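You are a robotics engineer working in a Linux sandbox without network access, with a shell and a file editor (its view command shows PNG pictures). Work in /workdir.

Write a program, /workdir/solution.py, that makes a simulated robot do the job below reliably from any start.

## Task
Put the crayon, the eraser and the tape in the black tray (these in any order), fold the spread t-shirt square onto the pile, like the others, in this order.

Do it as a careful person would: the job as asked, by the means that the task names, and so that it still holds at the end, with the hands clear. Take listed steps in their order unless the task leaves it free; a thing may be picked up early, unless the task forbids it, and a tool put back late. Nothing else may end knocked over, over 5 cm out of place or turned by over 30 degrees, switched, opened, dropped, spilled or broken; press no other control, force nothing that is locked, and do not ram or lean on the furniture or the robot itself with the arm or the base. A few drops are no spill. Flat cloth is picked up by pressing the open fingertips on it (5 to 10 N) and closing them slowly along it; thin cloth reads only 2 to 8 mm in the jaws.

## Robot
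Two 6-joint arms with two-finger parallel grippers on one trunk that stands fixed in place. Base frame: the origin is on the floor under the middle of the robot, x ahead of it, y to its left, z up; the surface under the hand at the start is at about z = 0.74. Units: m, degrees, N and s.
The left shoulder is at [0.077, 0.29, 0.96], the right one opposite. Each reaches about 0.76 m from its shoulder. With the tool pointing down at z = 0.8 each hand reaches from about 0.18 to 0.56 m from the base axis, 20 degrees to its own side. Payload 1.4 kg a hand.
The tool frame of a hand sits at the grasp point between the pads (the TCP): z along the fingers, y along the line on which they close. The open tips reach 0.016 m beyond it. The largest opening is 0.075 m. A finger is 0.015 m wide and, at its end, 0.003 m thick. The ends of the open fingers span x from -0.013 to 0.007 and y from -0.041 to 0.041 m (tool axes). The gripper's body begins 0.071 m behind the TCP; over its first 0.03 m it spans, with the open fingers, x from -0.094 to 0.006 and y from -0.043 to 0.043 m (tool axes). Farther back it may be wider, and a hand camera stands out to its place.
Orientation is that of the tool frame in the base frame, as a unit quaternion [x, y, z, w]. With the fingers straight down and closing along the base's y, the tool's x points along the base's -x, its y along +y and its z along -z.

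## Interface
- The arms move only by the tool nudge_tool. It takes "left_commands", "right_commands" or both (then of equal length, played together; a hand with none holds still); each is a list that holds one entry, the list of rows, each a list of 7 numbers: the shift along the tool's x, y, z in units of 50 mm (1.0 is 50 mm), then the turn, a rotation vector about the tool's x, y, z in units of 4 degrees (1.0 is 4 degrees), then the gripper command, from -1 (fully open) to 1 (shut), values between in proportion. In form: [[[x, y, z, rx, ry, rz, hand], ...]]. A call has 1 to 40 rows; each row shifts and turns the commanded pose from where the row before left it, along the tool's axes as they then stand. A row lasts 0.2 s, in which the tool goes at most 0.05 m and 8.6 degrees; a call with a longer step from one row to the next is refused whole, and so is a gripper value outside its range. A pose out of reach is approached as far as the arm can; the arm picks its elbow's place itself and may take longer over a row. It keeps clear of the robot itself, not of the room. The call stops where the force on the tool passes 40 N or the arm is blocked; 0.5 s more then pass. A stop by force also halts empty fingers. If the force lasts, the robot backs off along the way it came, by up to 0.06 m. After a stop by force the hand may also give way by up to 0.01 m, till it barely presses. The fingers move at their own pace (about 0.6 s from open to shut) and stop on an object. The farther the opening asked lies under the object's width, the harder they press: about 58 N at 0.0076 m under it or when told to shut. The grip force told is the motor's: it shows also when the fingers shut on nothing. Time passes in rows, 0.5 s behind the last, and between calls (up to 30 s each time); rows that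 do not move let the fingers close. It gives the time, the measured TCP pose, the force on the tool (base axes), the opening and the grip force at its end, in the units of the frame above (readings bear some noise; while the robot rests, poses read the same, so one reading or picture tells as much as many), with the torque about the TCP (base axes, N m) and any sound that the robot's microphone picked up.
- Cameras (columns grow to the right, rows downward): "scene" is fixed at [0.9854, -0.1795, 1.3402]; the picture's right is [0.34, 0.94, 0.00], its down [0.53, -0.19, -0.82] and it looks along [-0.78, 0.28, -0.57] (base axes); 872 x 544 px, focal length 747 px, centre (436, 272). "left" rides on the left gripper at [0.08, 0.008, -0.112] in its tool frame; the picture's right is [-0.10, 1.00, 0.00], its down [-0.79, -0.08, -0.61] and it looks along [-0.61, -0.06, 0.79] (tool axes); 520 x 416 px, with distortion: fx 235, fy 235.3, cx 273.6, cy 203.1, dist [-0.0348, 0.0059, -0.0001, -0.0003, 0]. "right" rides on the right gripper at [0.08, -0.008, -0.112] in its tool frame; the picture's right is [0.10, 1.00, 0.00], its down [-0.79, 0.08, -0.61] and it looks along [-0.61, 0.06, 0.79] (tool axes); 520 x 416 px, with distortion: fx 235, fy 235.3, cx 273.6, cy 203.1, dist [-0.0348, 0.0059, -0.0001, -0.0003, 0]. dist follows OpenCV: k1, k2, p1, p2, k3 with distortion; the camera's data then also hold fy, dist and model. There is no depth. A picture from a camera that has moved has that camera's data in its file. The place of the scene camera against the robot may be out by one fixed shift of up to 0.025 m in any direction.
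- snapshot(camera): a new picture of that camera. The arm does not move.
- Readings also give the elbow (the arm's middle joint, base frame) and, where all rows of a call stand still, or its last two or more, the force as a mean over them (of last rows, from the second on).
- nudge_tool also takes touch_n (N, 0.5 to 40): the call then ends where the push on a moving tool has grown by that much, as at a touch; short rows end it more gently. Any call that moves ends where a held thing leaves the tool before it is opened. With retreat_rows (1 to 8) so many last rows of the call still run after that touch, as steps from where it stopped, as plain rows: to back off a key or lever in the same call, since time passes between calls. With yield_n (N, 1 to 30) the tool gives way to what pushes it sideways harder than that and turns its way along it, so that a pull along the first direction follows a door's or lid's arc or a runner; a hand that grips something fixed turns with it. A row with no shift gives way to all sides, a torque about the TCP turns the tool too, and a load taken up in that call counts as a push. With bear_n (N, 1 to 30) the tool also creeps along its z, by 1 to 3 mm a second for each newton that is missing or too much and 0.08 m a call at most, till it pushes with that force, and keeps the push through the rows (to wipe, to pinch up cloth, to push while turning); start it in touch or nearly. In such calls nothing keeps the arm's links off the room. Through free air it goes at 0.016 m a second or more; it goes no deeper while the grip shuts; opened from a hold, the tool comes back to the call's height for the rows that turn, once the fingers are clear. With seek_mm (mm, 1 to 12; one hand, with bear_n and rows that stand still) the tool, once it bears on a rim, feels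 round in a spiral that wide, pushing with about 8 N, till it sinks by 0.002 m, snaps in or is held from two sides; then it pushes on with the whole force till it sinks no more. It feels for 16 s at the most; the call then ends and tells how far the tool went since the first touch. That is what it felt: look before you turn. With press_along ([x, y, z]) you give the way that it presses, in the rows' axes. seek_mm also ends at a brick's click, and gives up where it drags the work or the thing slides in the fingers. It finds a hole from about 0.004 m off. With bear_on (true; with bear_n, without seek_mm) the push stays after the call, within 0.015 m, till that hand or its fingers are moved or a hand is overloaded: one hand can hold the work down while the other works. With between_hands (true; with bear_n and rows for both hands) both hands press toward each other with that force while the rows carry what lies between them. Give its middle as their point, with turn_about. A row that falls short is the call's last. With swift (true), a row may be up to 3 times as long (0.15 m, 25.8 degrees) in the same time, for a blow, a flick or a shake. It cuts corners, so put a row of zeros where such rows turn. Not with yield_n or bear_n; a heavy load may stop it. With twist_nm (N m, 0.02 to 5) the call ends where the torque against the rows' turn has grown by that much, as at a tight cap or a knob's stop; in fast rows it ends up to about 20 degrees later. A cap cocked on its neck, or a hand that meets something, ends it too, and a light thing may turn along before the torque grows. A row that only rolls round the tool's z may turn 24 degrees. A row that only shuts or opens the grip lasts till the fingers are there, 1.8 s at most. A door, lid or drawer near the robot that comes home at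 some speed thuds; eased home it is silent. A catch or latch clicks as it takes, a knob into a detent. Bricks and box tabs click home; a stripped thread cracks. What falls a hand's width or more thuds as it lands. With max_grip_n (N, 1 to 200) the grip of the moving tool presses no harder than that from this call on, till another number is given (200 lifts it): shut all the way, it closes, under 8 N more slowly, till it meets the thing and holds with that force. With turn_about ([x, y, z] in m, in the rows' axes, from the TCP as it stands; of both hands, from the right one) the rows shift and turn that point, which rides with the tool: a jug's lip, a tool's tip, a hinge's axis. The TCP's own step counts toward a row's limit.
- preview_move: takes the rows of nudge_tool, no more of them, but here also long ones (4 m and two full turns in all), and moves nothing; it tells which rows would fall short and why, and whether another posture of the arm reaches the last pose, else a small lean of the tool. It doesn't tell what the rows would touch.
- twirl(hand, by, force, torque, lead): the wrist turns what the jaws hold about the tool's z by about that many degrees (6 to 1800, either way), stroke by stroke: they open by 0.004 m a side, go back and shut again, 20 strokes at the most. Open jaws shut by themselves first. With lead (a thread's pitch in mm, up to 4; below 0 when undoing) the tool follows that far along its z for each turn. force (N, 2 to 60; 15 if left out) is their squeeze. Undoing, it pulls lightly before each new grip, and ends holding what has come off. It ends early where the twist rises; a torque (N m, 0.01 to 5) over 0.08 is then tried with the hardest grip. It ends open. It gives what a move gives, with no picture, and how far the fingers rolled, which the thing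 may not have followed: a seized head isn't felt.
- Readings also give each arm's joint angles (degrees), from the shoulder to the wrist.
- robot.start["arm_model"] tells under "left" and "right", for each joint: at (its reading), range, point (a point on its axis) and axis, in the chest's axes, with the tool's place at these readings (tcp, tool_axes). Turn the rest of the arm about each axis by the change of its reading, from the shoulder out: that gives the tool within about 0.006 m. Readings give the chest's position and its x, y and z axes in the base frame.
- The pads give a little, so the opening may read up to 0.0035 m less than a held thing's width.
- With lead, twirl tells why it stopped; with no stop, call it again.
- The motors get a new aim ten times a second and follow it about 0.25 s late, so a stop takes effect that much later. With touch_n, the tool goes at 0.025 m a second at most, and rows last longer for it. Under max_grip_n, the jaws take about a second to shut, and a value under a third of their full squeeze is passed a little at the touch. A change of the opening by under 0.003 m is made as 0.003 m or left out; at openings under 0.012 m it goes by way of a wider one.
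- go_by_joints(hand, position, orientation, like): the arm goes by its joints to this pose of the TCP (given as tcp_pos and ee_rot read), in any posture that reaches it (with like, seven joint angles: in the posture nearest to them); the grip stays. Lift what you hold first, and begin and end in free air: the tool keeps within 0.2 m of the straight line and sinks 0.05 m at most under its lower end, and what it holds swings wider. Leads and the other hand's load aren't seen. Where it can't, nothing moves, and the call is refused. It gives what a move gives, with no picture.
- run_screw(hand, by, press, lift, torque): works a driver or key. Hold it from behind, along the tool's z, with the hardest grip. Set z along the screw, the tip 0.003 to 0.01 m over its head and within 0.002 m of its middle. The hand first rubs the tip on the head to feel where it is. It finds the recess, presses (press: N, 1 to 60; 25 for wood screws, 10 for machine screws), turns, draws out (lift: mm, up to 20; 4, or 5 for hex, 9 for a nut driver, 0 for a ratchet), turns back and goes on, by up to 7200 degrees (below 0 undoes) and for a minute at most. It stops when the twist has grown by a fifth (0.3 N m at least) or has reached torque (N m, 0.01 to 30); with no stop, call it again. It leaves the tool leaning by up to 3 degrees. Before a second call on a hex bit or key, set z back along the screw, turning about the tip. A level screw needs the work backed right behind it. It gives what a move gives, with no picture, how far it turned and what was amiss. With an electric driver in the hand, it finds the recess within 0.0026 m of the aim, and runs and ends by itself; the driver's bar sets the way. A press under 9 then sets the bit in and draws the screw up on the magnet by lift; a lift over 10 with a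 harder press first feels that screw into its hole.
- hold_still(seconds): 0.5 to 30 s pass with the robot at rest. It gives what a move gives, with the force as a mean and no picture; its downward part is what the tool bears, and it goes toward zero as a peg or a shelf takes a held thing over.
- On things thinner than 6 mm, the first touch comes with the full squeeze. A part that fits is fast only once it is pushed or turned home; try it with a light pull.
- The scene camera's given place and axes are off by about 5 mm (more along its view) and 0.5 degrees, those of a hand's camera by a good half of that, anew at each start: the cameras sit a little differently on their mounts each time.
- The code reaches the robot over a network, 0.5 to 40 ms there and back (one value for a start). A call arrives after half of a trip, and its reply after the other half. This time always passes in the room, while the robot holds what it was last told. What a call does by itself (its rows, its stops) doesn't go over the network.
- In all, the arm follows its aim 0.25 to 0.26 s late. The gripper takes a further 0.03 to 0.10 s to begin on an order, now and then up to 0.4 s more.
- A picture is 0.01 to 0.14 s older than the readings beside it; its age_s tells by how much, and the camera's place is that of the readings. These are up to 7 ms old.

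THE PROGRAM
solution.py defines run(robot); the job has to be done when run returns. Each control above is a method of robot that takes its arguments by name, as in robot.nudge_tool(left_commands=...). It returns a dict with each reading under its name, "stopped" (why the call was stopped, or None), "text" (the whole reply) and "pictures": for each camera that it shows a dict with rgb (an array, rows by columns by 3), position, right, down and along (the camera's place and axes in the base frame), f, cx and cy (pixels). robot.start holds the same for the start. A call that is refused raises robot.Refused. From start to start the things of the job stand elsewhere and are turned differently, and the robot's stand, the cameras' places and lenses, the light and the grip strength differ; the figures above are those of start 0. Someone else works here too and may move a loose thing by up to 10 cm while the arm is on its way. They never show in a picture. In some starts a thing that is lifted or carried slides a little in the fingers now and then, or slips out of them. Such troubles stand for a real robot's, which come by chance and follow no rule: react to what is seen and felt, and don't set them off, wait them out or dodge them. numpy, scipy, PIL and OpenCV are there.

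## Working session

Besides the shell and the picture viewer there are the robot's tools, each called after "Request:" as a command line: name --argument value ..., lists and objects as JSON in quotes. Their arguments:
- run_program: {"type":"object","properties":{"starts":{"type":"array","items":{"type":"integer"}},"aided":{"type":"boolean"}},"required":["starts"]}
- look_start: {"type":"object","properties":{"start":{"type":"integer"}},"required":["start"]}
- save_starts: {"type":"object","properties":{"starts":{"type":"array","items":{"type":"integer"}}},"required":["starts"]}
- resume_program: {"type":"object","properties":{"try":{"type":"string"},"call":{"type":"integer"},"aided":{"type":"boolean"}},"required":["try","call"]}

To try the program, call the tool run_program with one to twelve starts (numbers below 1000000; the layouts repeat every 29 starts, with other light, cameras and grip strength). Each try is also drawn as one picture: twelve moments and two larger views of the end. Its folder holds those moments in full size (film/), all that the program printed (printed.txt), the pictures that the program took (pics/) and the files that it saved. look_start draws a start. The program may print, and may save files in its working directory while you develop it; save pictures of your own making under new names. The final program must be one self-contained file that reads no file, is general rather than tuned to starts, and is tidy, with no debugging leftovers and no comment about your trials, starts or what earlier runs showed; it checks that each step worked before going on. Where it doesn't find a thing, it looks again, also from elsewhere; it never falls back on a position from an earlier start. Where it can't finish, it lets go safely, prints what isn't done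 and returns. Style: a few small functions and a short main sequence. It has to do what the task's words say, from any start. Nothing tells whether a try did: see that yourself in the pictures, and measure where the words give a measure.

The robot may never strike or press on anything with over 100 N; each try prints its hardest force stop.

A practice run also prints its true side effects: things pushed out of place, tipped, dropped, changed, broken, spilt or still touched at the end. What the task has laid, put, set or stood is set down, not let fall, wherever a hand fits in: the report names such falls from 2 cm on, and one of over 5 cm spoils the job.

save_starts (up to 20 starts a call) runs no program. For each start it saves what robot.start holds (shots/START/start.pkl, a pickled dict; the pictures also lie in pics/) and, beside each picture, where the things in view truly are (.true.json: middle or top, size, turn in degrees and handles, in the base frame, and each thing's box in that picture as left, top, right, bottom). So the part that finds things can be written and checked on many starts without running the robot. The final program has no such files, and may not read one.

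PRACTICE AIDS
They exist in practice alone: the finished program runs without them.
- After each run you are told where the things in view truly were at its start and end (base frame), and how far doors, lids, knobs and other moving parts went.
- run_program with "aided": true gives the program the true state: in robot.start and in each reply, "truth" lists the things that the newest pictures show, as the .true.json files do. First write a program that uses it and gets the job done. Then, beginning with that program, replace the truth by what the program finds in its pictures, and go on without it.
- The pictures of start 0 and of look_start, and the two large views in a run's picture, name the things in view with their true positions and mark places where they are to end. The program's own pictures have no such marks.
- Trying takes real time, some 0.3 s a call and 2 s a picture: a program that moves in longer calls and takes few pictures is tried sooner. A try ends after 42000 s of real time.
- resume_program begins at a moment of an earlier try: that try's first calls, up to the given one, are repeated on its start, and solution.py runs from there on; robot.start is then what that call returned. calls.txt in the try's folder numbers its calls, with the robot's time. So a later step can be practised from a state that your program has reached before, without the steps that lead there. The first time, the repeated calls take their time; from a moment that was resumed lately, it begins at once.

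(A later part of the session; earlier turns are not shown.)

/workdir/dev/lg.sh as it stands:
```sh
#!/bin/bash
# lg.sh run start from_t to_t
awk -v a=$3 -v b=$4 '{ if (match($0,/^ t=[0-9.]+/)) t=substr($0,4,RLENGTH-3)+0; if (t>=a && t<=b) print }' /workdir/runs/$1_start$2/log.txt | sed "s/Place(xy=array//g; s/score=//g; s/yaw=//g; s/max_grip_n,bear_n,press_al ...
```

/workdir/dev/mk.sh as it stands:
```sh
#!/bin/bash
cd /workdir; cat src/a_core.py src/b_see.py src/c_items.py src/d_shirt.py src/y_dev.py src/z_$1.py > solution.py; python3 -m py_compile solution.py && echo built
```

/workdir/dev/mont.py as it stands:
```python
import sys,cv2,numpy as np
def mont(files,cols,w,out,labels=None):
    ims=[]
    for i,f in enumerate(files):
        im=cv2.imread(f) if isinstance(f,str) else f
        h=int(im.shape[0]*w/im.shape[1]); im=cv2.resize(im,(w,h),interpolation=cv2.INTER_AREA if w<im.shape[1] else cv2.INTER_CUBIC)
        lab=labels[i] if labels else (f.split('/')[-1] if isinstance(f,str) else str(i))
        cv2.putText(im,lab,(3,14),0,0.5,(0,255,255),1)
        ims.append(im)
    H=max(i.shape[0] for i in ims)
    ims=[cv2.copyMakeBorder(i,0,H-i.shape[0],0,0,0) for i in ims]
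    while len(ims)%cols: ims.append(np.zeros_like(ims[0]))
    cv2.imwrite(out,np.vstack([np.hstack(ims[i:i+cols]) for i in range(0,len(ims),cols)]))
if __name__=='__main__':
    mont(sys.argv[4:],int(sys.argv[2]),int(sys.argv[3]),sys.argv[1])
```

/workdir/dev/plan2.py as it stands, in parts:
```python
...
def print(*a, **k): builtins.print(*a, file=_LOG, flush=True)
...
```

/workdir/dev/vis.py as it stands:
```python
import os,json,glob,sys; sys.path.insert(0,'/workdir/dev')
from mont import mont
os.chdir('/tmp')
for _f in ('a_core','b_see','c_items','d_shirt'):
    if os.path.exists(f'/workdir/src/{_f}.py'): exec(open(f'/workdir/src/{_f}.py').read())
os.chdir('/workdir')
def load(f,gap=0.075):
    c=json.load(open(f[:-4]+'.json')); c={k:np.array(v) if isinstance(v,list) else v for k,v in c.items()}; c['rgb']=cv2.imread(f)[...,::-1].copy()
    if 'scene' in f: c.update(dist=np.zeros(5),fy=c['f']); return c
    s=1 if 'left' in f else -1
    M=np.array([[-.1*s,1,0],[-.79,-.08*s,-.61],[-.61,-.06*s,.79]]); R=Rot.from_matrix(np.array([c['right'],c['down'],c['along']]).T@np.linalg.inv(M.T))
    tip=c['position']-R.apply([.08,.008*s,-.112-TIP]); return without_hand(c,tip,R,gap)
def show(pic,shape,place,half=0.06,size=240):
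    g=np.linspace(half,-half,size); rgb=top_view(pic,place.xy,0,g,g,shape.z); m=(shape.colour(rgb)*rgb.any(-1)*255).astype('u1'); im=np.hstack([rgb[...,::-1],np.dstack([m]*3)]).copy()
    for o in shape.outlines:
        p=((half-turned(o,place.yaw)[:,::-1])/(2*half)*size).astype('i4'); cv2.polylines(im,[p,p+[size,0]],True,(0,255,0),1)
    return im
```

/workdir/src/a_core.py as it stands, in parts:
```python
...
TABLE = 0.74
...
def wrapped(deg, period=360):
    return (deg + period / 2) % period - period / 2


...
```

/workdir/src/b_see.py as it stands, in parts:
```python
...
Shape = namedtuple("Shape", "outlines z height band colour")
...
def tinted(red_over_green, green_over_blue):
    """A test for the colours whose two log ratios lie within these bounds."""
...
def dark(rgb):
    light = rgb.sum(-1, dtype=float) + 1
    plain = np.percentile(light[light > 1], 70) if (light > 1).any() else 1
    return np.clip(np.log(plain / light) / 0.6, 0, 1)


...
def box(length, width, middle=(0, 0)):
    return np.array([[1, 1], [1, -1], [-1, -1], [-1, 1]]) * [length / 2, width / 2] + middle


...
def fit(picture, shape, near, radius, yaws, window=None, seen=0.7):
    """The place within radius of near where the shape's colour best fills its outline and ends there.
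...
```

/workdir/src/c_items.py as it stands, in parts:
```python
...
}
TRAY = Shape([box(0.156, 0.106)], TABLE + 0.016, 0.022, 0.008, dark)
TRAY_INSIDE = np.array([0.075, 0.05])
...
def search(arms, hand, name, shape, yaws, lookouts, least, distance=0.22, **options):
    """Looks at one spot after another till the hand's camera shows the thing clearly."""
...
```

View /workdir/dev/m1.png

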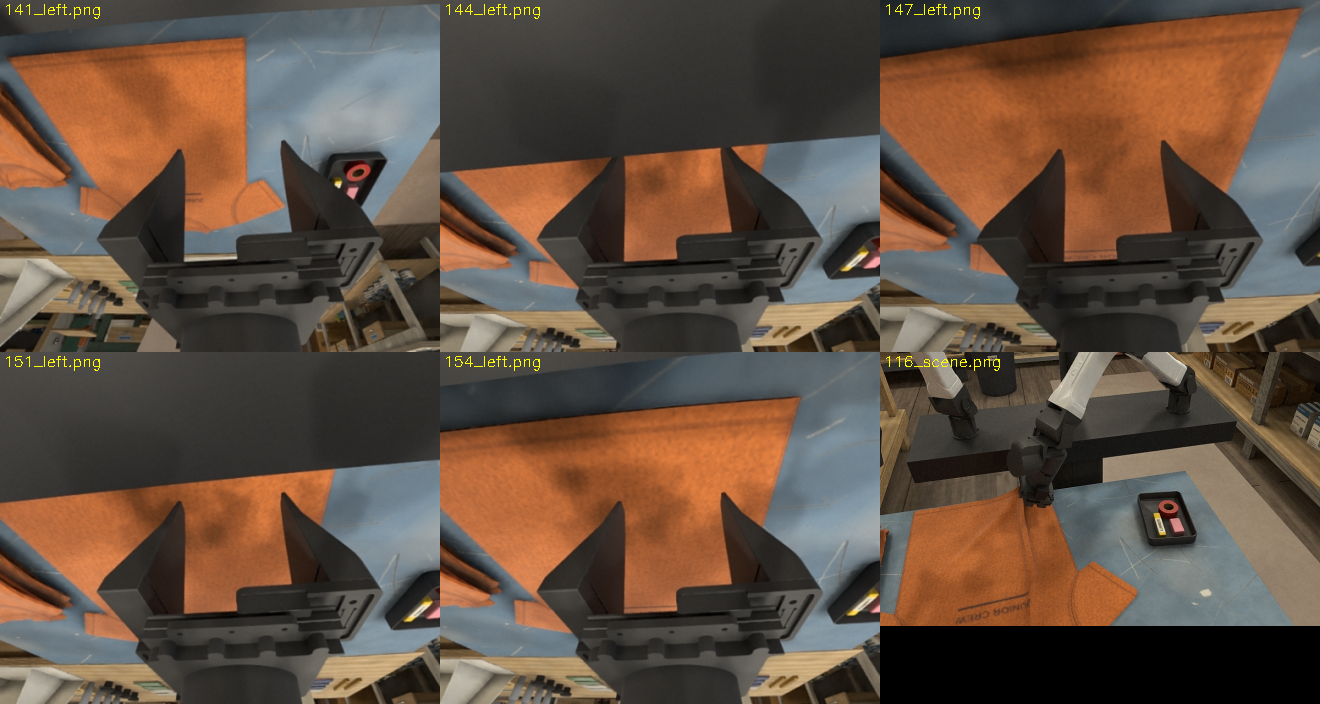

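```bash
cd /workdir; dev/lg.sh 017 12 0 60 210 | head -60
```

```text
 t=2.0 r n=7 tip=[ 0.3285 -0.45 0.9699] err=[-1.5 0. -0.1] F=[-3.6, 1.7, -2.1] op=0.075 gf=0.0 
 t=3.2 l n=3 tip=[0.4001 0.1509 0.9598] err=[ 0.1 0.9 -0.2] F=[-6.1, 1.3, -2.7] op=0.075 gf=0.0 
search tray [0.4 0.15] ([0.56, 0.1 ]), 76.0, 0.4191)
 t=6.5 l n=6 tip=[0.4955 0.0489 0.9226] err=[-0.4 -1.1 -0.1] F=[-4.9, 3.9, -2.6] op=0.075 gf=0.0 
over tray ([0.518, 0.102]), 78.0, 0.3607)
in tray {'tape': ([0.518, 0.102]), 0, 0), 'eraser': ([0.518, 0.102]), 15.0, 9.3764e-10), 'crayon': ([0.518, 0.102]), 95.0, 1.4664e-10)} ['tape', 'eraser', 'crayon']
 t=9.5 l n=6 tip=[0.4007 0.1501 0.959 ] err=[ 0.7 0.1 -1. ] F=[1.8, -0.7, 0.3] op=0.075 gf=0.1 
search tape [0.4 0.15] ([ 0.454, -0.022]), 0.0, 0.7643)
 t=12.1 l n=5 tip=[ 0.4369 -0.0242 0.8585] err=[ 0.1 -2.2 1.8] F=[-6.2, 4.2, -1.5] op=0.075 gf=0.1 
close ([ 0.45 , -0.024]), 0.0, 0.7057) Grasp(315.0, pitch=8, back=0)
 t=15.1 l n=6 tip=[ 0.4471 -0.0205 0.7854] err=[0.2 0.4 1.7] F=[2.9, -2.6, 0.2] op=0.075 gf=0.1 
close ([ 0.442, -0.024]), 0.0, 0.6896) Grasp(315.0, pitch=6, back=0)
 t=17.1 l n=1 tip=[ 0.443 -0.0246 0.7773] err=[ 1. -0.6 1.3] F=[-5.9, 6.4, 0.1] op=0.071 gf=0.1 
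 t=18.6 l n=3 tip=[ 0.4415 -0.0241 0.7608] err=[-0.5 -0.1 11.8] F=[4.1, -3.0, -0.5] op=0.071 gf=0.2 touch_n
 NOTE stopped in row 3 (left hand): the force on the tool changed by as much as was asked; the commanded pose now lies on the row's line, as far along as the tool got
 t=19.8 l n=2 tip=[ 0.4417 -0.0244 0.7567] err=[-0.3 -0.4 7.7] F=[-1.3, 1.9, -0.3] op=0.071 gf=0.1 touch_n
 NOTE stopped in row 2 (left hand): the force on the tool changed by as much as was asked; the commanded pose now lies on the row's line, as far along as the tool got
 t=20.6 l n=1 tip=[ 0.4422 -0.0245 0.7519] err=[ 0.2 -0.5 2.9] F=[-6.5, 5.7, 1.3] op=0.071 gf=0.1 touch_n
 t=23.0 l n=1 tip=[ 0.4429 -0.0251 0.752 ] err=[ 0.9 -1.1 3. ] F=[5.7, -4.7, 2.0] op=0.0463 gf=10.9 max_grip_n
 t=24.1 l n=2 tip=[ 0.4431 -0.0247 0.7942] err=[ 1.1 -0.7 0.2] F=[5.8, -5.0, -0.9] op=0.0463 gf=10.7 
 t=27.8 l n=15 tip=[0.5097 0.0576 0.7962] err=[ 1.1 -0.4 2.2] F=[-0.6, 0.4, -1.2] op=0.0463 gf=11.5 
tray ([0.552, 0.102]), 82.0, 0.2918)
 t=29.9 l n=2 tip=[0.5467 0.0564 0.7949] err=[ 1. -1. 0.9] F=[-7.4, 3.5, -1.5] op=0.0463 gf=10.9 
tray ([0.586, 0.098]), 84.0, 0.2889)
 t=32.0 l n=2 tip=[0.5803 0.0547 0.7943] err=[-1. 1.4 0.3] F=[8.0, -4.0, -1.7] op=0.0463 gf=10.5 
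tray ([0.522, 0.144]), 72.0, 0.2505)
 t=35.0 l n=5 tip=[0.5824 0.0522 0.7712] err=[ 1.1 -1. 22.2] F=[3.0, -0.9, -0.2] op=0.0455 gf=12.9 touch_n
 NOTE stopped in row 4 (left hand): the force on the tool changed by as much as was asked; the commanded pose now lies on the row's line, as far along as the tool got
 t=36.4 l n=3 tip=[0.5821 0.0518 0.7666] err=[ 0.8 -1.4 17.6] F=[-8.2, 3.8, 1.6] op=0.0452 gf=11.8 touch_n
 NOTE stopped in row 3 (left hand): the force on the tool changed by as much as was asked; the commanded pose now lies on the row's line, as far along as the tool got
 t=37.4 l n=2 tip=[0.5816 0.0524 0.7644] err=[ 0.3 -0.8 15.4] F=[-5.4, 3.2, 0.3] op=0.0452 gf=11.9 touch_n
 NOTE stopped in row 1 (left hand): the force on the tool changed by as much as was asked; the commanded pose now lies on the row's line, as far along as the tool got
 t=38.8 l n=1 tip=[0.5802 0.0529 0.7616] err=[-1.5 0.4 -2.8] F=[4.5, -1.8, -2.3] op=0.0553 gf=0.1 
 t=40.3 l n=4 tip=[0.5824 0.0518 0.8245] err=[ 0.8 -0.6 0.1] F=[3.6, -0.8, 0.9] op=0.0553 gf=0.0 
 t=43.1 l n=11 tip=[0.4738 0.1011 0.9546] err=[ 1.6 -0.9 -0.6] F=[7.3, -2.8, 1.7] op=0.0732 gf=0.2 
search tray [0.518 0.102] ([0.544, 0.132]), 168.0, 0.5137)
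 t=45.7 l n=2 tip=[0.5033 0.1363 0.9376] err=[ 0.6 -0.1 1.9] F=[4.9, -2.2, 2.1] op=0.0732 gf=0.0 
over tray ([0.546, 0.134]), 170.0, 0.5040)
in tray {'tape': ([0.588, 0.062]), 0.0, 0.2114), 'eraser': ([0.606, 0.056]), 165.0, 0.0876), 'crayon': ([0.578, 0.15 ]), 0.0, 0.0042)} ['tape', 'eraser', 'crayon']
 t=48.1 l n=3 tip=[0.4011 0.1494 0.9611] err=[ 1.1 -0.6 1.1] F=[6.0, -2.7, 1.2] op=0.0732 gf=0.1 
search tape [0.4 0.15] ([0.594, 0.076]), 0.0, 0.1318)
 t=50.5 l n=3 tip=[0.516 0.1774 0.9562] err=[ 1.7 -2.6 1. ] F=[-5.9, 1.6, -2.3] op=0.0732 gf=0.0 
search tape [0.56 0.18] ([0.596, 0.044]), 0.0, 0.6379)
 t=52.9 l n=4 tip=[0.5489 0.0458 0.8498] err=[-2.3 1.8 1.3] F=[-7.0, 4.1, -1.1] op=0.0732 gf=0.1 
close ([0.594, 0.046]), 0.0, 0.7723) Grasp(345.0, pitch=26, back=0)
 t=55.1 l n=2 tip=[0.58 0.052 0.7835] err=[-0.5 2.4 2.7] F=[-4.8, 2.0, 1.4] op=0.0732 gf=0.0 
close ([0.596, 0.042]), 0.0, 0.5880) Grasp(345.0, pitch=28, back=0)
 t=57.1 l n=1 tip=[0.597 0.0434 0.7783] err=[1. 1.4 2.3] F=[-5.1, 2.5, 0.4] op=0.0732 gf=0.1 
 t=58.2 l n=3 tip=[0.5971 0.0438 0.7764] err=[ 1.1 1.8 27.4] F=[4.5, -2.2, -0.3] op=0.0732 gf=0.1 touch_n
 NOTE stopped in row 2 (left hand): the force on the tool changed by as much as was asked; the commanded pose now lies on the row's line, as far along as the tool got
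 t=58.9 l n=1 tip=[0.5971 0.0439 0.7761] err=[ 0. 0.1 -0.3] F=[4.8, -2.8, 1.2] op=0.0732 gf=0.1 
 t=59.7 l n=1 tip=[0.595 0.0429 0.7899] err=[-1. 0.9 -4.1] F=[-1.5, 1.2, -2.0] op=0.0732 gf=0.1 
```

View /workdir/runs/017_start12/film.png

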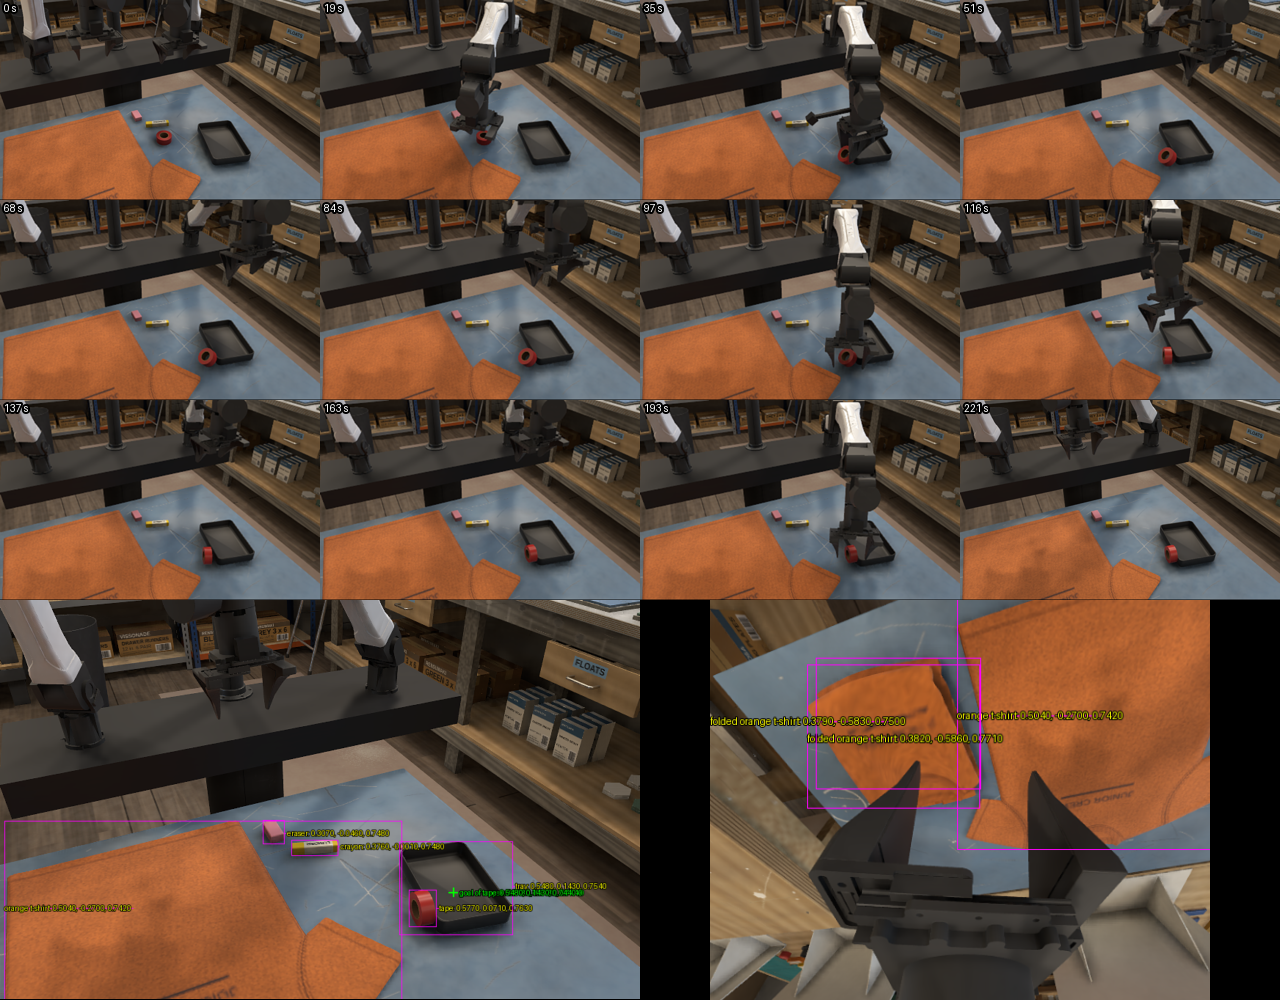

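```bash
cd /workdir; ls runs/017_start12/pics | grep png | head -12 | tr '\n' ' '; python3 dev/mont.py dev/m1.png 3 440 $(ls runs/017_start12/pics/*left.png | sed -n '2,3p;7,10p'); dev/lg.sh 017 18 62 112 210 | grep -v "^ NOTE stopped in row . (left hand): the force on the tool changed" | cut -c1-170
```

```text
000_left.png 000_right.png 000_scene.png 004_left.png 008_left.png 011_left.png 015_left.png 018_left.png 029_left.png 033_left.png 036_left.png 046_left.png  t=62.5 l n=4 tip=[0.5636 0.2596 0.8146] err=[ 2.4 0.8 -1.2] F=[-3.2, -0.4, -1.3] op=0.0315 gf=0.1 
 t=63.8 l n=4 tip=[0.5053 0.2517 0.9562] err=[ 1.7 -2.3 -1. ] F=[2.0, -0.5, -0.8] op=0.0749 gf=0.1 
search tray [0.538 0.254] ([0.54 , 0.254]), 160.0, 0.4915)
 t=66.3 l n=2 tip=[0.5091 0.259 0.9377] err=[-0.1 -0.4 0.2] F=[-7.6, 0.2, -2.5] op=0.0749 gf=0.0 
over tray ([0.538, 0.254]), 160.0, 0.5452)
in tray {'tape': ([0.506, 0.276]), 0.0, 0.8808), 'eraser': ([0.578, 0.264]), 165.0, 0.8346), 'crayon': ([0.462, 0.242]), 165.0, 0.1625)} ['crayon']
 t=68.9 l n=4 tip=[0.4034 0.1499 0.957 ] err=[ 3.4 -0.1 -3. ] F=[-1.9, 0.6, -1.3] op=0.0749 gf=0.0 
search crayon [0.4 0.15] ([0.53 , 0.208]), 170.0, 0.2006)
 t=71.2 l n=3 tip=[0.521 0.1796 0.9555] err=[ 6.8 -0.4 0.3] F=[-5.5, 1.5, -1.1] op=0.0749 gf=0.0 
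search crayon [0.56 0.18] ([0.75 , 0.148]), 170.0, 0.6407)
 t=74.1 l n=5 tip=[0.6744 0.1472 0.83 ] err=[-6.4 -0.8 -3.4] F=[6.9, -2.3, 0.0] op=0.0749 gf=0.1 
close ([0.748, 0.142]), 170.0, 0.6025) None
 t=78.7 l n=3 tip=[0.7125 0.1487 0.7759] err=[-0.5 5.9 -4.1] F=[2.5, -0.6, -3.3] op=0.0372 gf=0.0 
 NOTE stops so far: 1, the hardest at 40 N | stopped in row 3 (left hand): the force on the tool passed its limit at 40 N (the readings are from after the stop); the comm
 t=81.0 l n=2 tip=[0.7222 0.1454 0.7744] err=[ 9.7 -3.3 18.4] F=[1.2, 1.2, 2.1] op=0.0 gf=18.2 touch_n
 NOTE stops so far: 1, the hardest at 40 N | stopped in row 2 (left hand): the force on the tool changed by as much as was asked; the commanded pose now lies on the row's
 t=83.3 l n=9 tip=[0.661 0.1468 0.7592] err=[ 8.9 -0.1 -15.2] F=[6.6, -0.6, 6.2] op=0.0 gf=17.3 bear_n,press_along
 NOTE stops so far: 1, the hardest at 40 N
 t=84.3 l n=2 tip=[0.6469 0.1478 0.793 ] err=[-14.1 0.9 -16.2] F=[-3.0, 0.0, -0.7] op=0.0 gf=18.0 
 NOTE stops so far: 1, the hardest at 40 N
 t=86.0 l n=6 tip=[0.5502 0.2445 0.9578] err=[46.6 -9.5 0.5] F=[-9.4, 0.3, -5.2] op=0.0749 gf=0.1 
 NOTE left hand out of reach, approached as far as the arm can: row 6 (row 6: joint 4 at its end (1 is at the shoulder); short by 0.01 m and 2.0 degrees) | stops so far: 
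search tray [0.538 0.254] ([0.542, 0.216]), 68.0, 0.2764)
 t=88.7 l n=4 tip=[0.4479 0.1926 0.9623] err=[47.9 42.6 2.3] F=[4.2, -1.1, 0.8] op=0.0749 gf=0.0 
 NOTE left hand out of reach, approached as far as the arm can: row 3 (row 3: joint 4 at its end (1 is at the shoulder); short by 0.032 m and 4.0 degrees) | stops so far:
 t=89.6 l n=2 tip=[0.3867 0.1539 0.9638] err=[-13.3 3.9 3.8] F=[4.8, -2.0, 0.8] op=0.0749 gf=0.0 
 NOTE stops so far: 1, the hardest at 40 N
search tray [0.4 0.15] ([0.504, 0.246]), 156.0, 0.4045)
 t=92.5 l n=4 tip=[0.4792 0.2517 0.9362] err=[-4.4 1.4 -2.7] F=[2.6, -0.7, 0.7] op=0.0749 gf=0.1 
 NOTE stops so far: 1, the hardest at 40 N
over tray ([0.516, 0.252]), 160.0, 0.5177)
in tray {'tape': ([0.482, 0.274]), 0.0, 0.8521), 'eraser': ([0.554, 0.26 ]), 155.0, 0.8389), 'crayon': ([0.47 , 0.232]), 0.0, 0.1987)} ['crayon']
 t=94.9 l n=3 tip=[0.4087 0.1476 0.9601] err=[ 8.7 -2.4 0.1] F=[3.4, -0.2, -0.7] op=0.0749 gf=0.1 
 NOTE stops so far: 1, the hardest at 40 N
search crayon [0.4 0.15] ([0.526, 0.204]), 5.0, 0.1865)
 t=97.5 l n=3 tip=[0.5319 0.1756 0.9528] err=[17.7 -4.4 -2.4] F=[3.5, -1.1, -3.3] op=0.0749 gf=0.0 
 NOTE stops so far: 1, the hardest at 40 N
search crayon [0.56 0.18] ([0.746, 0.132]), 170.0, 0.5899)
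 t=100.3 l n=5 tip=[0.6421 0.1375 0.8303] err=[-34.6 5.5 -3.2] F=[-8.4, 3.1, 0.3] op=0.0749 gf=0.1 
 NOTE stops so far: 1, the hardest at 40 N
close ([0.744, 0.13 ]), 175.0, 0.6124) None
 t=102.8 l n=4 tip=[0.7176 0.1355 0.8019] err=[ 3.6 3.8 21.9] F=[-4.0, 1.7, 13.7] op=0.057 gf=0.1 
 NOTE left hand out of reach, approached as far as the arm can: row 4 (row 4: the arm is stretched; short by 0.012 m and 3.0 degrees) | stops so far: 1, the hardest at 40
 t=103.8 l n=5 tip=[0.735 0.1387 0.8382] err=[17.4 3.2 82.2] F=[-6.9, 2.7, 17.6] op=0.0407 gf=0.0 touch_n
 NOTE stops so far: 1, the hardest at 40 N | stopped in row 1 (left hand): the force on the tool changed by as much as was asked; the commanded pose now lies on the row's
 t=105.0 l n=9 tip=[0.7196 0.1437 0.8071] err=[ 54.5 0.9 -31.1] F=[-20.4, 2.7, -6.7] op=0.0399 gf=0.0 bear_n,press_along
 NOTE stops so far: 2, the hardest at 40 N | stopped in row 1 (left hand): the force on the tool passed its limit at 40 N (the readings are from after the stop); the comm
 t=106.1 l n=2 tip=[0.7229 0.1419 0.8692] err=[ 3.3 -1.8 12.1] F=[10.1, -1.2, -0.4] op=0.0251 gf=0.1 
 NOTE stops so far: 2, the hardest at 40 N
 t=108.1 l n=7 tip=[0.4824 0.2518 0.954 ] err=[ 0.8 -0.2 -3.3] F=[0.3, -0.5, 1.8] op=0.0749 gf=0.0 
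 NOTE stops so far: 2, the hardest at 40 N
search tray [0.516 0.252] ([0.52 , 0.254]), 160.0, 0.4557)
 t=110.5 l n=2 tip=[0.4981 0.2585 0.9358] err=[-1.4 0.9 -3.1] F=[-6.2, 0.4, -1.5] op=0.0749 gf=0.1 
 NOTE stops so far: 2, the hardest at 40 N
over tray ([0.518, 0.252]), 160.0, 0.5396)
in tray {'tape': ([0.484, 0.276]), 0.0, 0.8245), 'eraser': ([0.556, 0.26 ]), 165.0, 0.8132), 'crayon': ([0.438, 0.242]), 165.0, 0.2531)} ['crayon']
```

View /workdir/dev/m1.png

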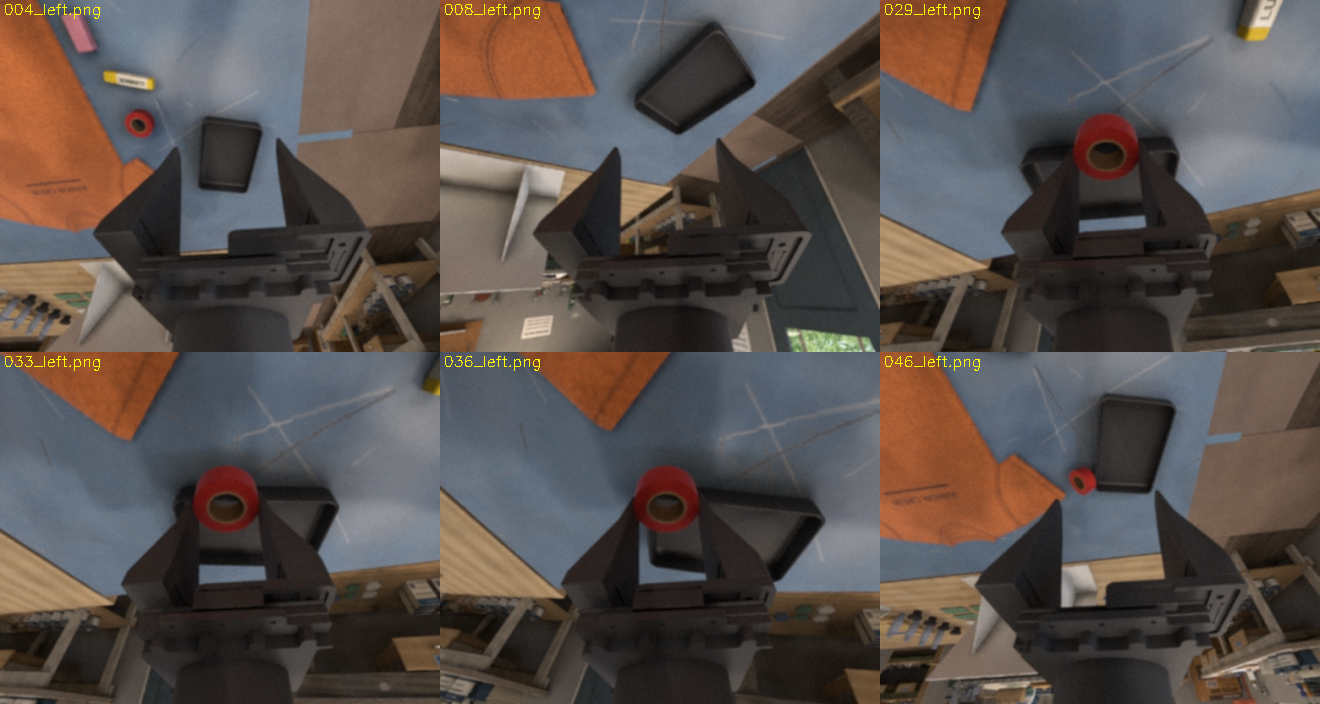

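View /workdir/runs/017_start18/film.png

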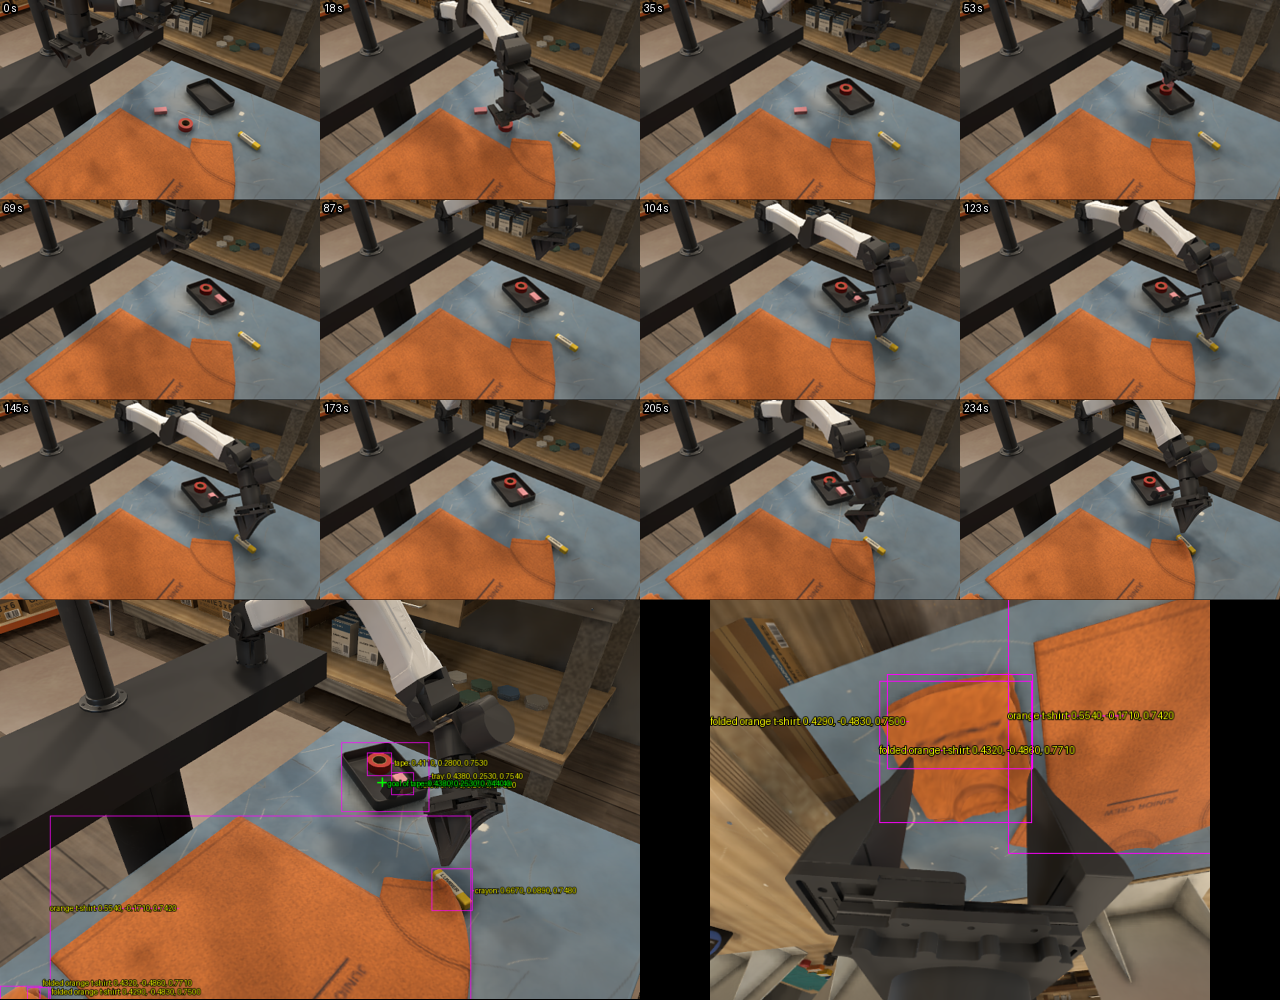

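```bash
cd /workdir; python3 - <<'E'
import json
print(json.dumps(json.load(open('shots/12/pics/000_scene.true.json')))[:900])
E
cat > dev/t21.py <<'E'
import sys; sys.path.insert(0,'/workdir/dev')
from vis import *
import pickle
from multiprocessing import Pool
def tray_true(s):
    for c in ('scene','left','right'):
        d=json.load(open(f'/workdir/shots/{s}/pics/000_{c}.true.json'))
        for t in (d if isinstance(d,list) else d.get('things',d.get('truth'))):
            if t['name']=='tray': return t
cases=[]
for d in sorted(glob.glob('/workdir/runs/01[2357]_start*')):
    s=int(d.split('start')[1]); t=tray_true(s)
    if t is None or s==18 and '017' in d: continue
    for f in sorted(glob.glob(d+'/pics/*_left.png'))[1:]:
        c=json.load(open(f[:-4]+'.json')); p=np.array(c['position'])
        if p[2]>1.0 and np.linalg.norm(p[:2]+[.08,0]-t['centre'][:2])<0.22: cases.append((f,t['centre'][:2],t['yaw']))
pickle.dump(cases,open('/workdir/dev/traycases.pkl','wb')); print(len(cases),cases[:2])
E
python3 dev/t21.py; nproc
```

```text
{"time_s": 0.0, "things": [{"name": "crayon", "centre": [0.376, -0.001, 0.748], "size": [0.075, 0.016, 0.016], "yaw": -108.0, "tilt": 0, "foot_top_z": [0.74, 0.756], "box": [397, 327, 460, 348]}, {"name": "black tray", "top": [0.54, 0.136, 0.744], "size": [0.1, 0.15], "yaw": -105.0}, {"name": "eraser", "centre": [0.307, -0.046, 0.748], "size": [0.045, 0.024, 0.016], "yaw": 179.0, "tilt": 0, "foot_top_z": [0.74, 0.756], "box": [358, 300, 387, 332]}, {"name": "tape", "centre": [0.448, -0.011, 0.749], "size": [0.047, 0.047, 0.019], "yaw": -74.0, "tilt": 0, "foot_top_z": [0.74, 0.759], "box": [426, 355, 468, 396]}, {"name": "orange t-shirt", "centre": [0.504, -0.27, 0.742], "corners": [[0.244, -0.452, 0.743], [0.631, -0.545, 0.743], [0.631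, 0.004, 0.743], [0.244, -0.088, 0.742]], "top_z": 0.747, "own_corners": [[0.244, -0.088, 0.742], [0.244, -0.452, 0.743], [0.631, -0.545, 0.743], [0.631, 0
610 [('/workdir/runs/012_start1/pics/002_left.png', [0.484, 0.238], -89.0), ('/workdir/runs/012_start1/pics/004_left.png', [0.484, 0.238], -89.0)]
2
```

```bash
cd /workdir; cat > dev/t22.py <<'E'
import sys; sys.path.insert(0,'/workdir/dev')
from vis import *
import pickle
from multiprocessing import Pool
cv2.setNumThreads(1)
cases=pickle.load(open('dev/traycases.pkl','rb'))
cases=[c for c in cases if '/012_' not in c[0] and '/013_' not in c[0]][::3]+[c for c in cases if '017_start12' in c[0]][:2]
def black(rgb):
    seen=rgb.any(-1); logs=np.log(rgb+3.0); blue=logs[...,2]-logs[...,0]
    table=np.percentile(blue[seen],70) if seen.any() else 0
    return dark(rgb)*0.5+0.5*np.clip((table-blue)/0.15,0,1)*(dark(rgb)>0.15)
def dark2(rgb):
    light=rgb[...,2]+1.0
    plain=np.percentile(light[light>1],70) if (light>1).any() else 1
    return np.clip(np.log(plain/light)/0.6,0,1)*~tinted((0.3,9),(-9,9))(rgb)
V={'dark':TRAY,'black':TRAY._replace(colour=black),'dark2':TRAY._replace(colour=dark2),'dark2w':TRAY._replace(colour=dark2,band=0.016),'darkw':TRAY._replace(band=0.016)}
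def one(c):
    f,xy,yaw=c; p=load(f); out={}
    for k,sh in V.items():
        y0=yaw+90
        g=fit(p,sh,np.array(xy),0.04,y0+np.arange(-8,9,4))
        w=fit(p,sh,np.array(xy),0.16,y0+np.arange(30,151,10))
        out[k]=(g.score,w.score,np.linalg.norm(g.xy-xy))
    return out
with Pool(2) as P: R=P.map(one,cases)
print(len(R))
for k in V:
    a=np.array([r[k] for r in R]); print(k,'good',np.percentile(a[:,0],[0,3,10,50]).round(2),'wrong',np.percentile(a[:,1],[50,90,97,100]).round(2),'margin',np.percentile(a[:,0]-a[:,1],[0,3,10,50]).round(2),'err',np.percentile(a[:,2],[50,90]).round(3), a[-2:,:2].round(2).tolist())
E
time python3 dev/t22.py
```

```text
97
dark good [0.21 0.29 0.4  0.47] wrong [0.3  0.34 0.38 0.4 ] margin [-0.18  0.02  0.08  0.17] err [0.01  0.023] [[0.43, 0.38], [0.59, 0.34]]
black good [0.25 0.35 0.4  0.49] wrong [0.3  0.34 0.39 0.42] margin [-0.17  0.02  0.09  0.19] err [0.012 0.023] [[0.43, 0.39], [0.56, 0.34]]
dark2 good [0.21 0.24 0.37 0.45] wrong [0.31 0.35 0.39 0.41] margin [-0.2  -0.03  0.04  0.15] err [0.012 0.022] [[0.42, 0.39], [0.57, 0.35]]
dark2w good [0.33 0.35 0.53 0.61] wrong [0.39 0.44 0.5  0.51] margin [-0.19 -0.02  0.1   0.2 ] err [0.011 0.022] [[0.54, 0.5], [0.7, 0.41]]
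darkw good [0.34 0.42 0.55 0.61] wrong [0.38 0.45 0.48 0.52] margin [-0.17  0.04  0.13  0.23] err [0.01  0.022] [[0.55, 0.48], [0.73, 0.4]]
real	0m30.945s
user	0m55.508s
sys	0m1.562s
```

```bash
cd /workdir; cat > dev/t23.py <<'E'
import sys; sys.path.insert(0,'/workdir/dev')
from vis import *
import pickle
cases=pickle.load(open('dev/traycases.pkl','rb'))
cs=[c for c in cases if '017_start12' in c[0]][:2]+[c for c in cases if '/017_' in c[0] and 'start12' not in c[0]][::23]
ims=[]
for f,xy,yaw in cs[:9]:
    p=load(f); g=fit(p,TRAY,np.array(xy),0.04,yaw+90+np.arange(-8,9,2)); im=show(p,TRAY,g,0.13,220); cv2.putText(im,'%.2f %s'%(g.score,f.split('runs/')[1][4:]),(2,12),0,0.4,(0,255,255)); ims.append(im)
while len(ims)%3: ims.append(ims[0]*0)
cv2.imwrite('dev/m1.png',np.vstack([np.hstack(ims[i:i+3]) for i in range(0,len(ims),3)]))
E
python3 dev/t23.py
```

```text
(no output)
```

View /workdir/dev/m1.png

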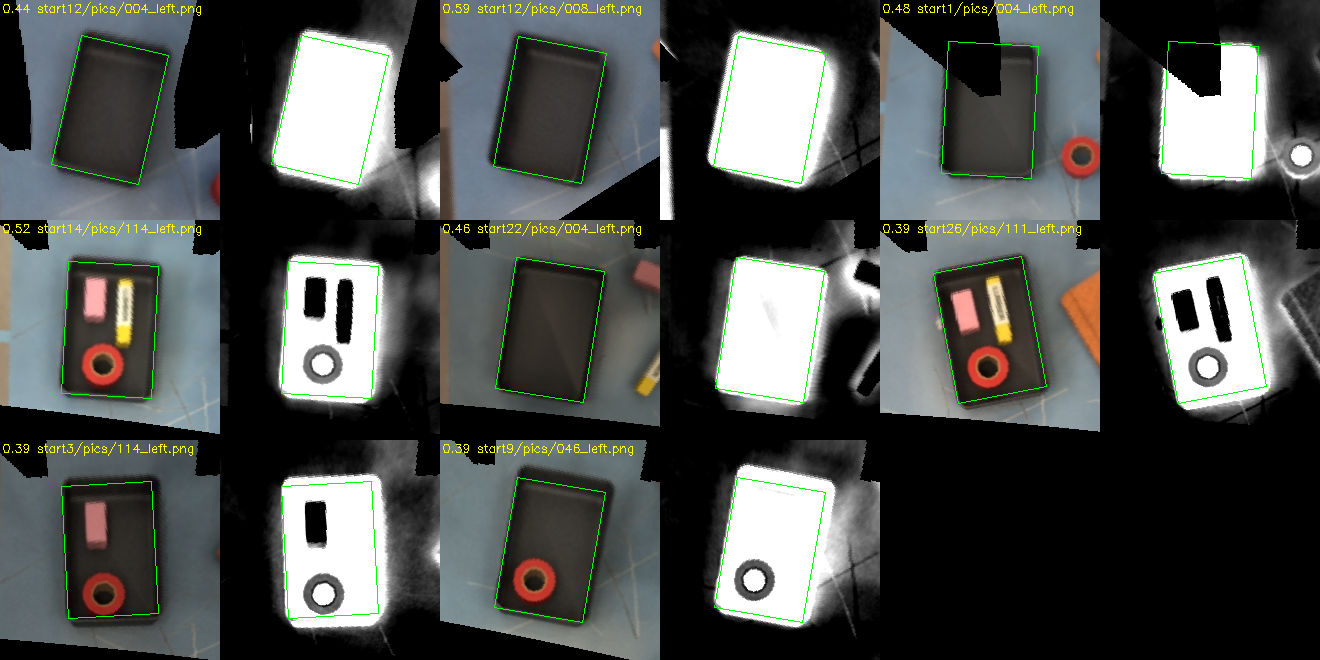

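```bash
cd /workdir; python3 - <<'E'
s=open('dev/t22.py').read()
a=s.index("V={"); b=s.index("def one")
s=s[:a]+'''def ramp(lo,hi):
    def f(rgb):
        light = rgb.sum(-1, dtype=float) + 1
        plain = np.percentile(light[light > 1], 70) if (light > 1).any() else 1
        return np.clip((np.log(plain / light)-lo) / (hi-lo), 0, 1)
    return f
V={f'{g} {lo} {hi} {band}':TRAY._replace(outlines=[box(0.156+g,0.106+g)],colour=ramp(lo,hi),band=band) for g in (0.002,0.008) for lo,hi in ((0,.6),(.2,.6),(.3,.75)) for band in (0.012,0.016)}
'''+s[b:]
s=s.replace("0.16,y0+np.arange(30,151,10)","0.12,y0+np.arange(30,151,15)")
open('dev/t22.py','w').write(s)
E
time python3 dev/t22.py
```

```text
97
0.002 0 0.6 0.012 good [0.28 0.37 0.51 0.56] wrong [0.33 0.4  0.41 0.43] margin [-0.14  0.08  0.15  0.23] err [0.01  0.022] [[0.52, 0.41], [0.68, 0.38]]
0.002 0 0.6 0.016 good [0.35 0.44 0.58 0.63] wrong [0.37 0.44 0.45 0.47] margin [-0.12  0.09  0.17  0.27] err [0.01  0.022] [[0.58, 0.45], [0.73, 0.4]]
0.002 0.2 0.6 0.012 good [0.35 0.5  0.63 0.69] wrong [0.39 0.43 0.45 0.52] margin [-0.07  0.12  0.21  0.31] err [0.01  0.022] [[0.66, 0.52], [0.76, 0.4]]
0.002 0.2 0.6 0.016 good [0.41 0.57 0.7  0.76] wrong [0.41 0.46 0.48 0.56] margin [-0.04  0.12  0.25  0.35] err [0.01  0.022] [[0.71, 0.56], [0.81, 0.41]]
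0.002 0.3 0.75 0.012 good [0.39 0.56 0.67 0.74] wrong [0.38 0.42 0.45 0.53] margin [0.01 0.13 0.26 0.37] err [0.01  0.021] [[0.73, 0.53], [0.77, 0.38]]
0.002 0.3 0.75 0.016 good [0.44 0.64 0.74 0.8 ] wrong [0.4  0.45 0.48 0.56] margin [0.02 0.18 0.3  0.41] err [0.01  0.021] [[0.78, 0.56], [0.82, 0.4]]
0.008 0 0.6 0.012 good [0.33 0.41 0.52 0.6 ] wrong [0.32 0.38 0.39 0.43] margin [-0.    0.1   0.18  0.27] err [0.011 0.022] [[0.52, 0.39], [0.64, 0.38]]
0.008 0 0.6 0.016 good [0.37 0.47 0.59 0.66] wrong [0.36 0.42 0.43 0.46] margin [-0.02  0.11  0.2   0.29] err [0.011 0.022] [[0.59, 0.43], [0.71, 0.4]]
0.008 0.2 0.6 0.012 good [0.4  0.54 0.62 0.71] wrong [0.38 0.42 0.47 0.5 ] margin [0.1  0.13 0.23 0.34] err [0.011 0.021] [[0.63, 0.5], [0.68, 0.41]]
0.008 0.2 0.6 0.016 good [0.44 0.59 0.67 0.78] wrong [0.4  0.45 0.5  0.53] margin [0.08 0.14 0.25 0.36] err [0.011 0.022] [[0.7, 0.53], [0.75, 0.42]]
0.008 0.3 0.75 0.012 good [0.41 0.54 0.61 0.72] wrong [0.37 0.43 0.46 0.51] margin [0.13 0.14 0.21 0.32] err [0.01 0.02] [[0.64, 0.51], [0.62, 0.4]]
0.008 0.3 0.75 0.016 good [0.44 0.59 0.67 0.78] wrong [0.39 0.46 0.48 0.54] margin [0.12 0.15 0.25 0.36] err [0.011 0.021] [[0.71, 0.54], [0.7, 0.41]]
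real	0m49.886s
user	1m28.817s
sys	0m1.959s
```

```bash
cd /workdir; python3 - <<'E'
s=open('src/b_see.py').read()
s=s.replace("return np.clip(np.log(plain / light) / 0.6, 0, 1)","return np.clip((np.log(plain / light) - 0.3) / 0.4, 0, 1)")
open('src/b_see.py','w').write(s)
s=open('src/c_items.py').read()
s=s.replace("TRAY = Shape([box(0.156, 0.106)], TABLE + 0.016, 0.022, 0.008, dark)","TRAY = Shape([box(0.16, 0.11)], TABLE + 0.016, 0.022, 0.016, dark)")
open('src/c_items.py','w').write(s)
E
cat > dev/t24.py <<'E'
import sys; sys.path.insert(0,'/workdir/dev')
from vis import *
import pickle,re
from multiprocessing import Pool
cv2.setNumThreads(1)
tr={int(re.search(r'start(\d+)',c[0])[1]):c[1:] for c in pickle.load(open('dev/traycases.pkl','rb'))}
cases=[]
for d in sorted(glob.glob('/workdir/runs/017_start*')):
    s=int(d.split('start')[1]); fs=sorted(glob.glob(d+'/pics/*_left.png'))[1:]; i=0; op=.075
    for l in open(d+'/log.txt'):
        if ' l n=' in l: op=float(re.search(r'op=([\d.]+)',l)[1])
        if l.startswith('search t-shirt'): break
        if l.startswith(('search','over tray','close','tray')):
            k='last' if l.startswith('tray') else 'over' if l.startswith('over') else 'search' if l.startswith('search tray') else None
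            if k and s!=18: cases.append((k,fs[i],op,*tr[s]))
            i+=1
def one(c):
    k,f,op,xy,yaw=c; p=load(f,op); xy=np.array(xy)
    g=fit(p,TRAY,xy,0.12,np.arange(0,180,4),seen=0.4 if k=='last' else 0.7)
    w=fit(p,TRAY,xy,0.12,yaw+90+np.arange(30,151,15),seen=0.4 if k=='last' else 0.7)
    return k,f.split('runs/')[1],round(g.score,2),round(w.score,2),np.round((g.xy-xy)*1000),round(wrapped(g.yaw-yaw-90,180))
with Pool(2) as P: R=P.map(one,cases)
for k in ('search','over','last'):
    r=[x for x in R if x[0]==k]; a=np.array([(x[2],x[3],np.linalg.norm(x[4]),abs(x[5])) for x in r])
    print(k,len(r),np.percentile(a,[0,10,50,90,100],axis=0).T.round(2).tolist())
    for x in r:
        if x[2]<0.62 or np.linalg.norm(x[4])>25 or abs(x[5])>8: print('  ',x)
E
time python3 dev/t24.py
```

```text
search 59 [[0.15, 0.7, 0.79, 0.87, 0.88], [0.15, 0.37, 0.4, 0.43, 0.55], [2.0, 4.38, 10.0, 20.4, 100.44], [1.0, 1.0, 1.0, 7.0, 87.0]]
   ('search', '017_start14/pics/004_left.png', np.float64(0.23), np.float64(0.2), array([-98.,  22.]), 55)
   ('search', '017_start19/pics/004_left.png', np.float64(0.29), np.float64(0.27), array([-32., -76.]), 11)
   ('search', '017_start26/pics/004_left.png', np.float64(0.49), np.float64(0.48), array([ -6., -34.]), -87)
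   ('search', '017_start3/pics/004_left.png', np.float64(0.23), np.float64(0.21), array([-62., -42.]), -87)
   ('search', '017_start3/pics/147_left.png', np.float64(0.15), np.float64(0.15), array([-66., -42.]), -87)
over 51 [[0.68, 0.72, 0.82, 0.87, 0.87], [0.36, 0.37, 0.4, 0.42, 0.43], [0.0, 2.83, 8.0, 18.11, 20.88], [1.0, 1.0, 1.0, 6.0, 7.0]]
last 35 [[0.61, 0.65, 0.8, 0.86, 0.89], [0.4, 0.41, 0.46, 0.54, 0.6], [2.0, 4.19, 8.94, 16.89, 24.41], [1.0, 1.0, 1.0, 7.8, 81.0]]
   ('last', '017_start1/pics/027_left.png', np.float64(0.69), np.float64(0.58), array([  0., -20.]), -17)
   ('last', '017_start12/pics/029_left.png', np.float64(0.64), np.float64(0.6), array([ 20., -14.]), -81)
   ('last', '017_start12/pics/033_left.png', np.float64(0.61), np.float64(0.54), array([  6., -22.]), -5)
   ('last', '017_start22/pics/027_left.png', np.float64(0.74), np.float64(0.43), array([14., -4.]), 9)
   ('last', '017_start9/pics/033_left.png', np.float64(0.68), np.float64(0.5), array([14.,  4.]), 14)
real	0m31.316s
user	0m56.998s
sys	0m0.711s
```

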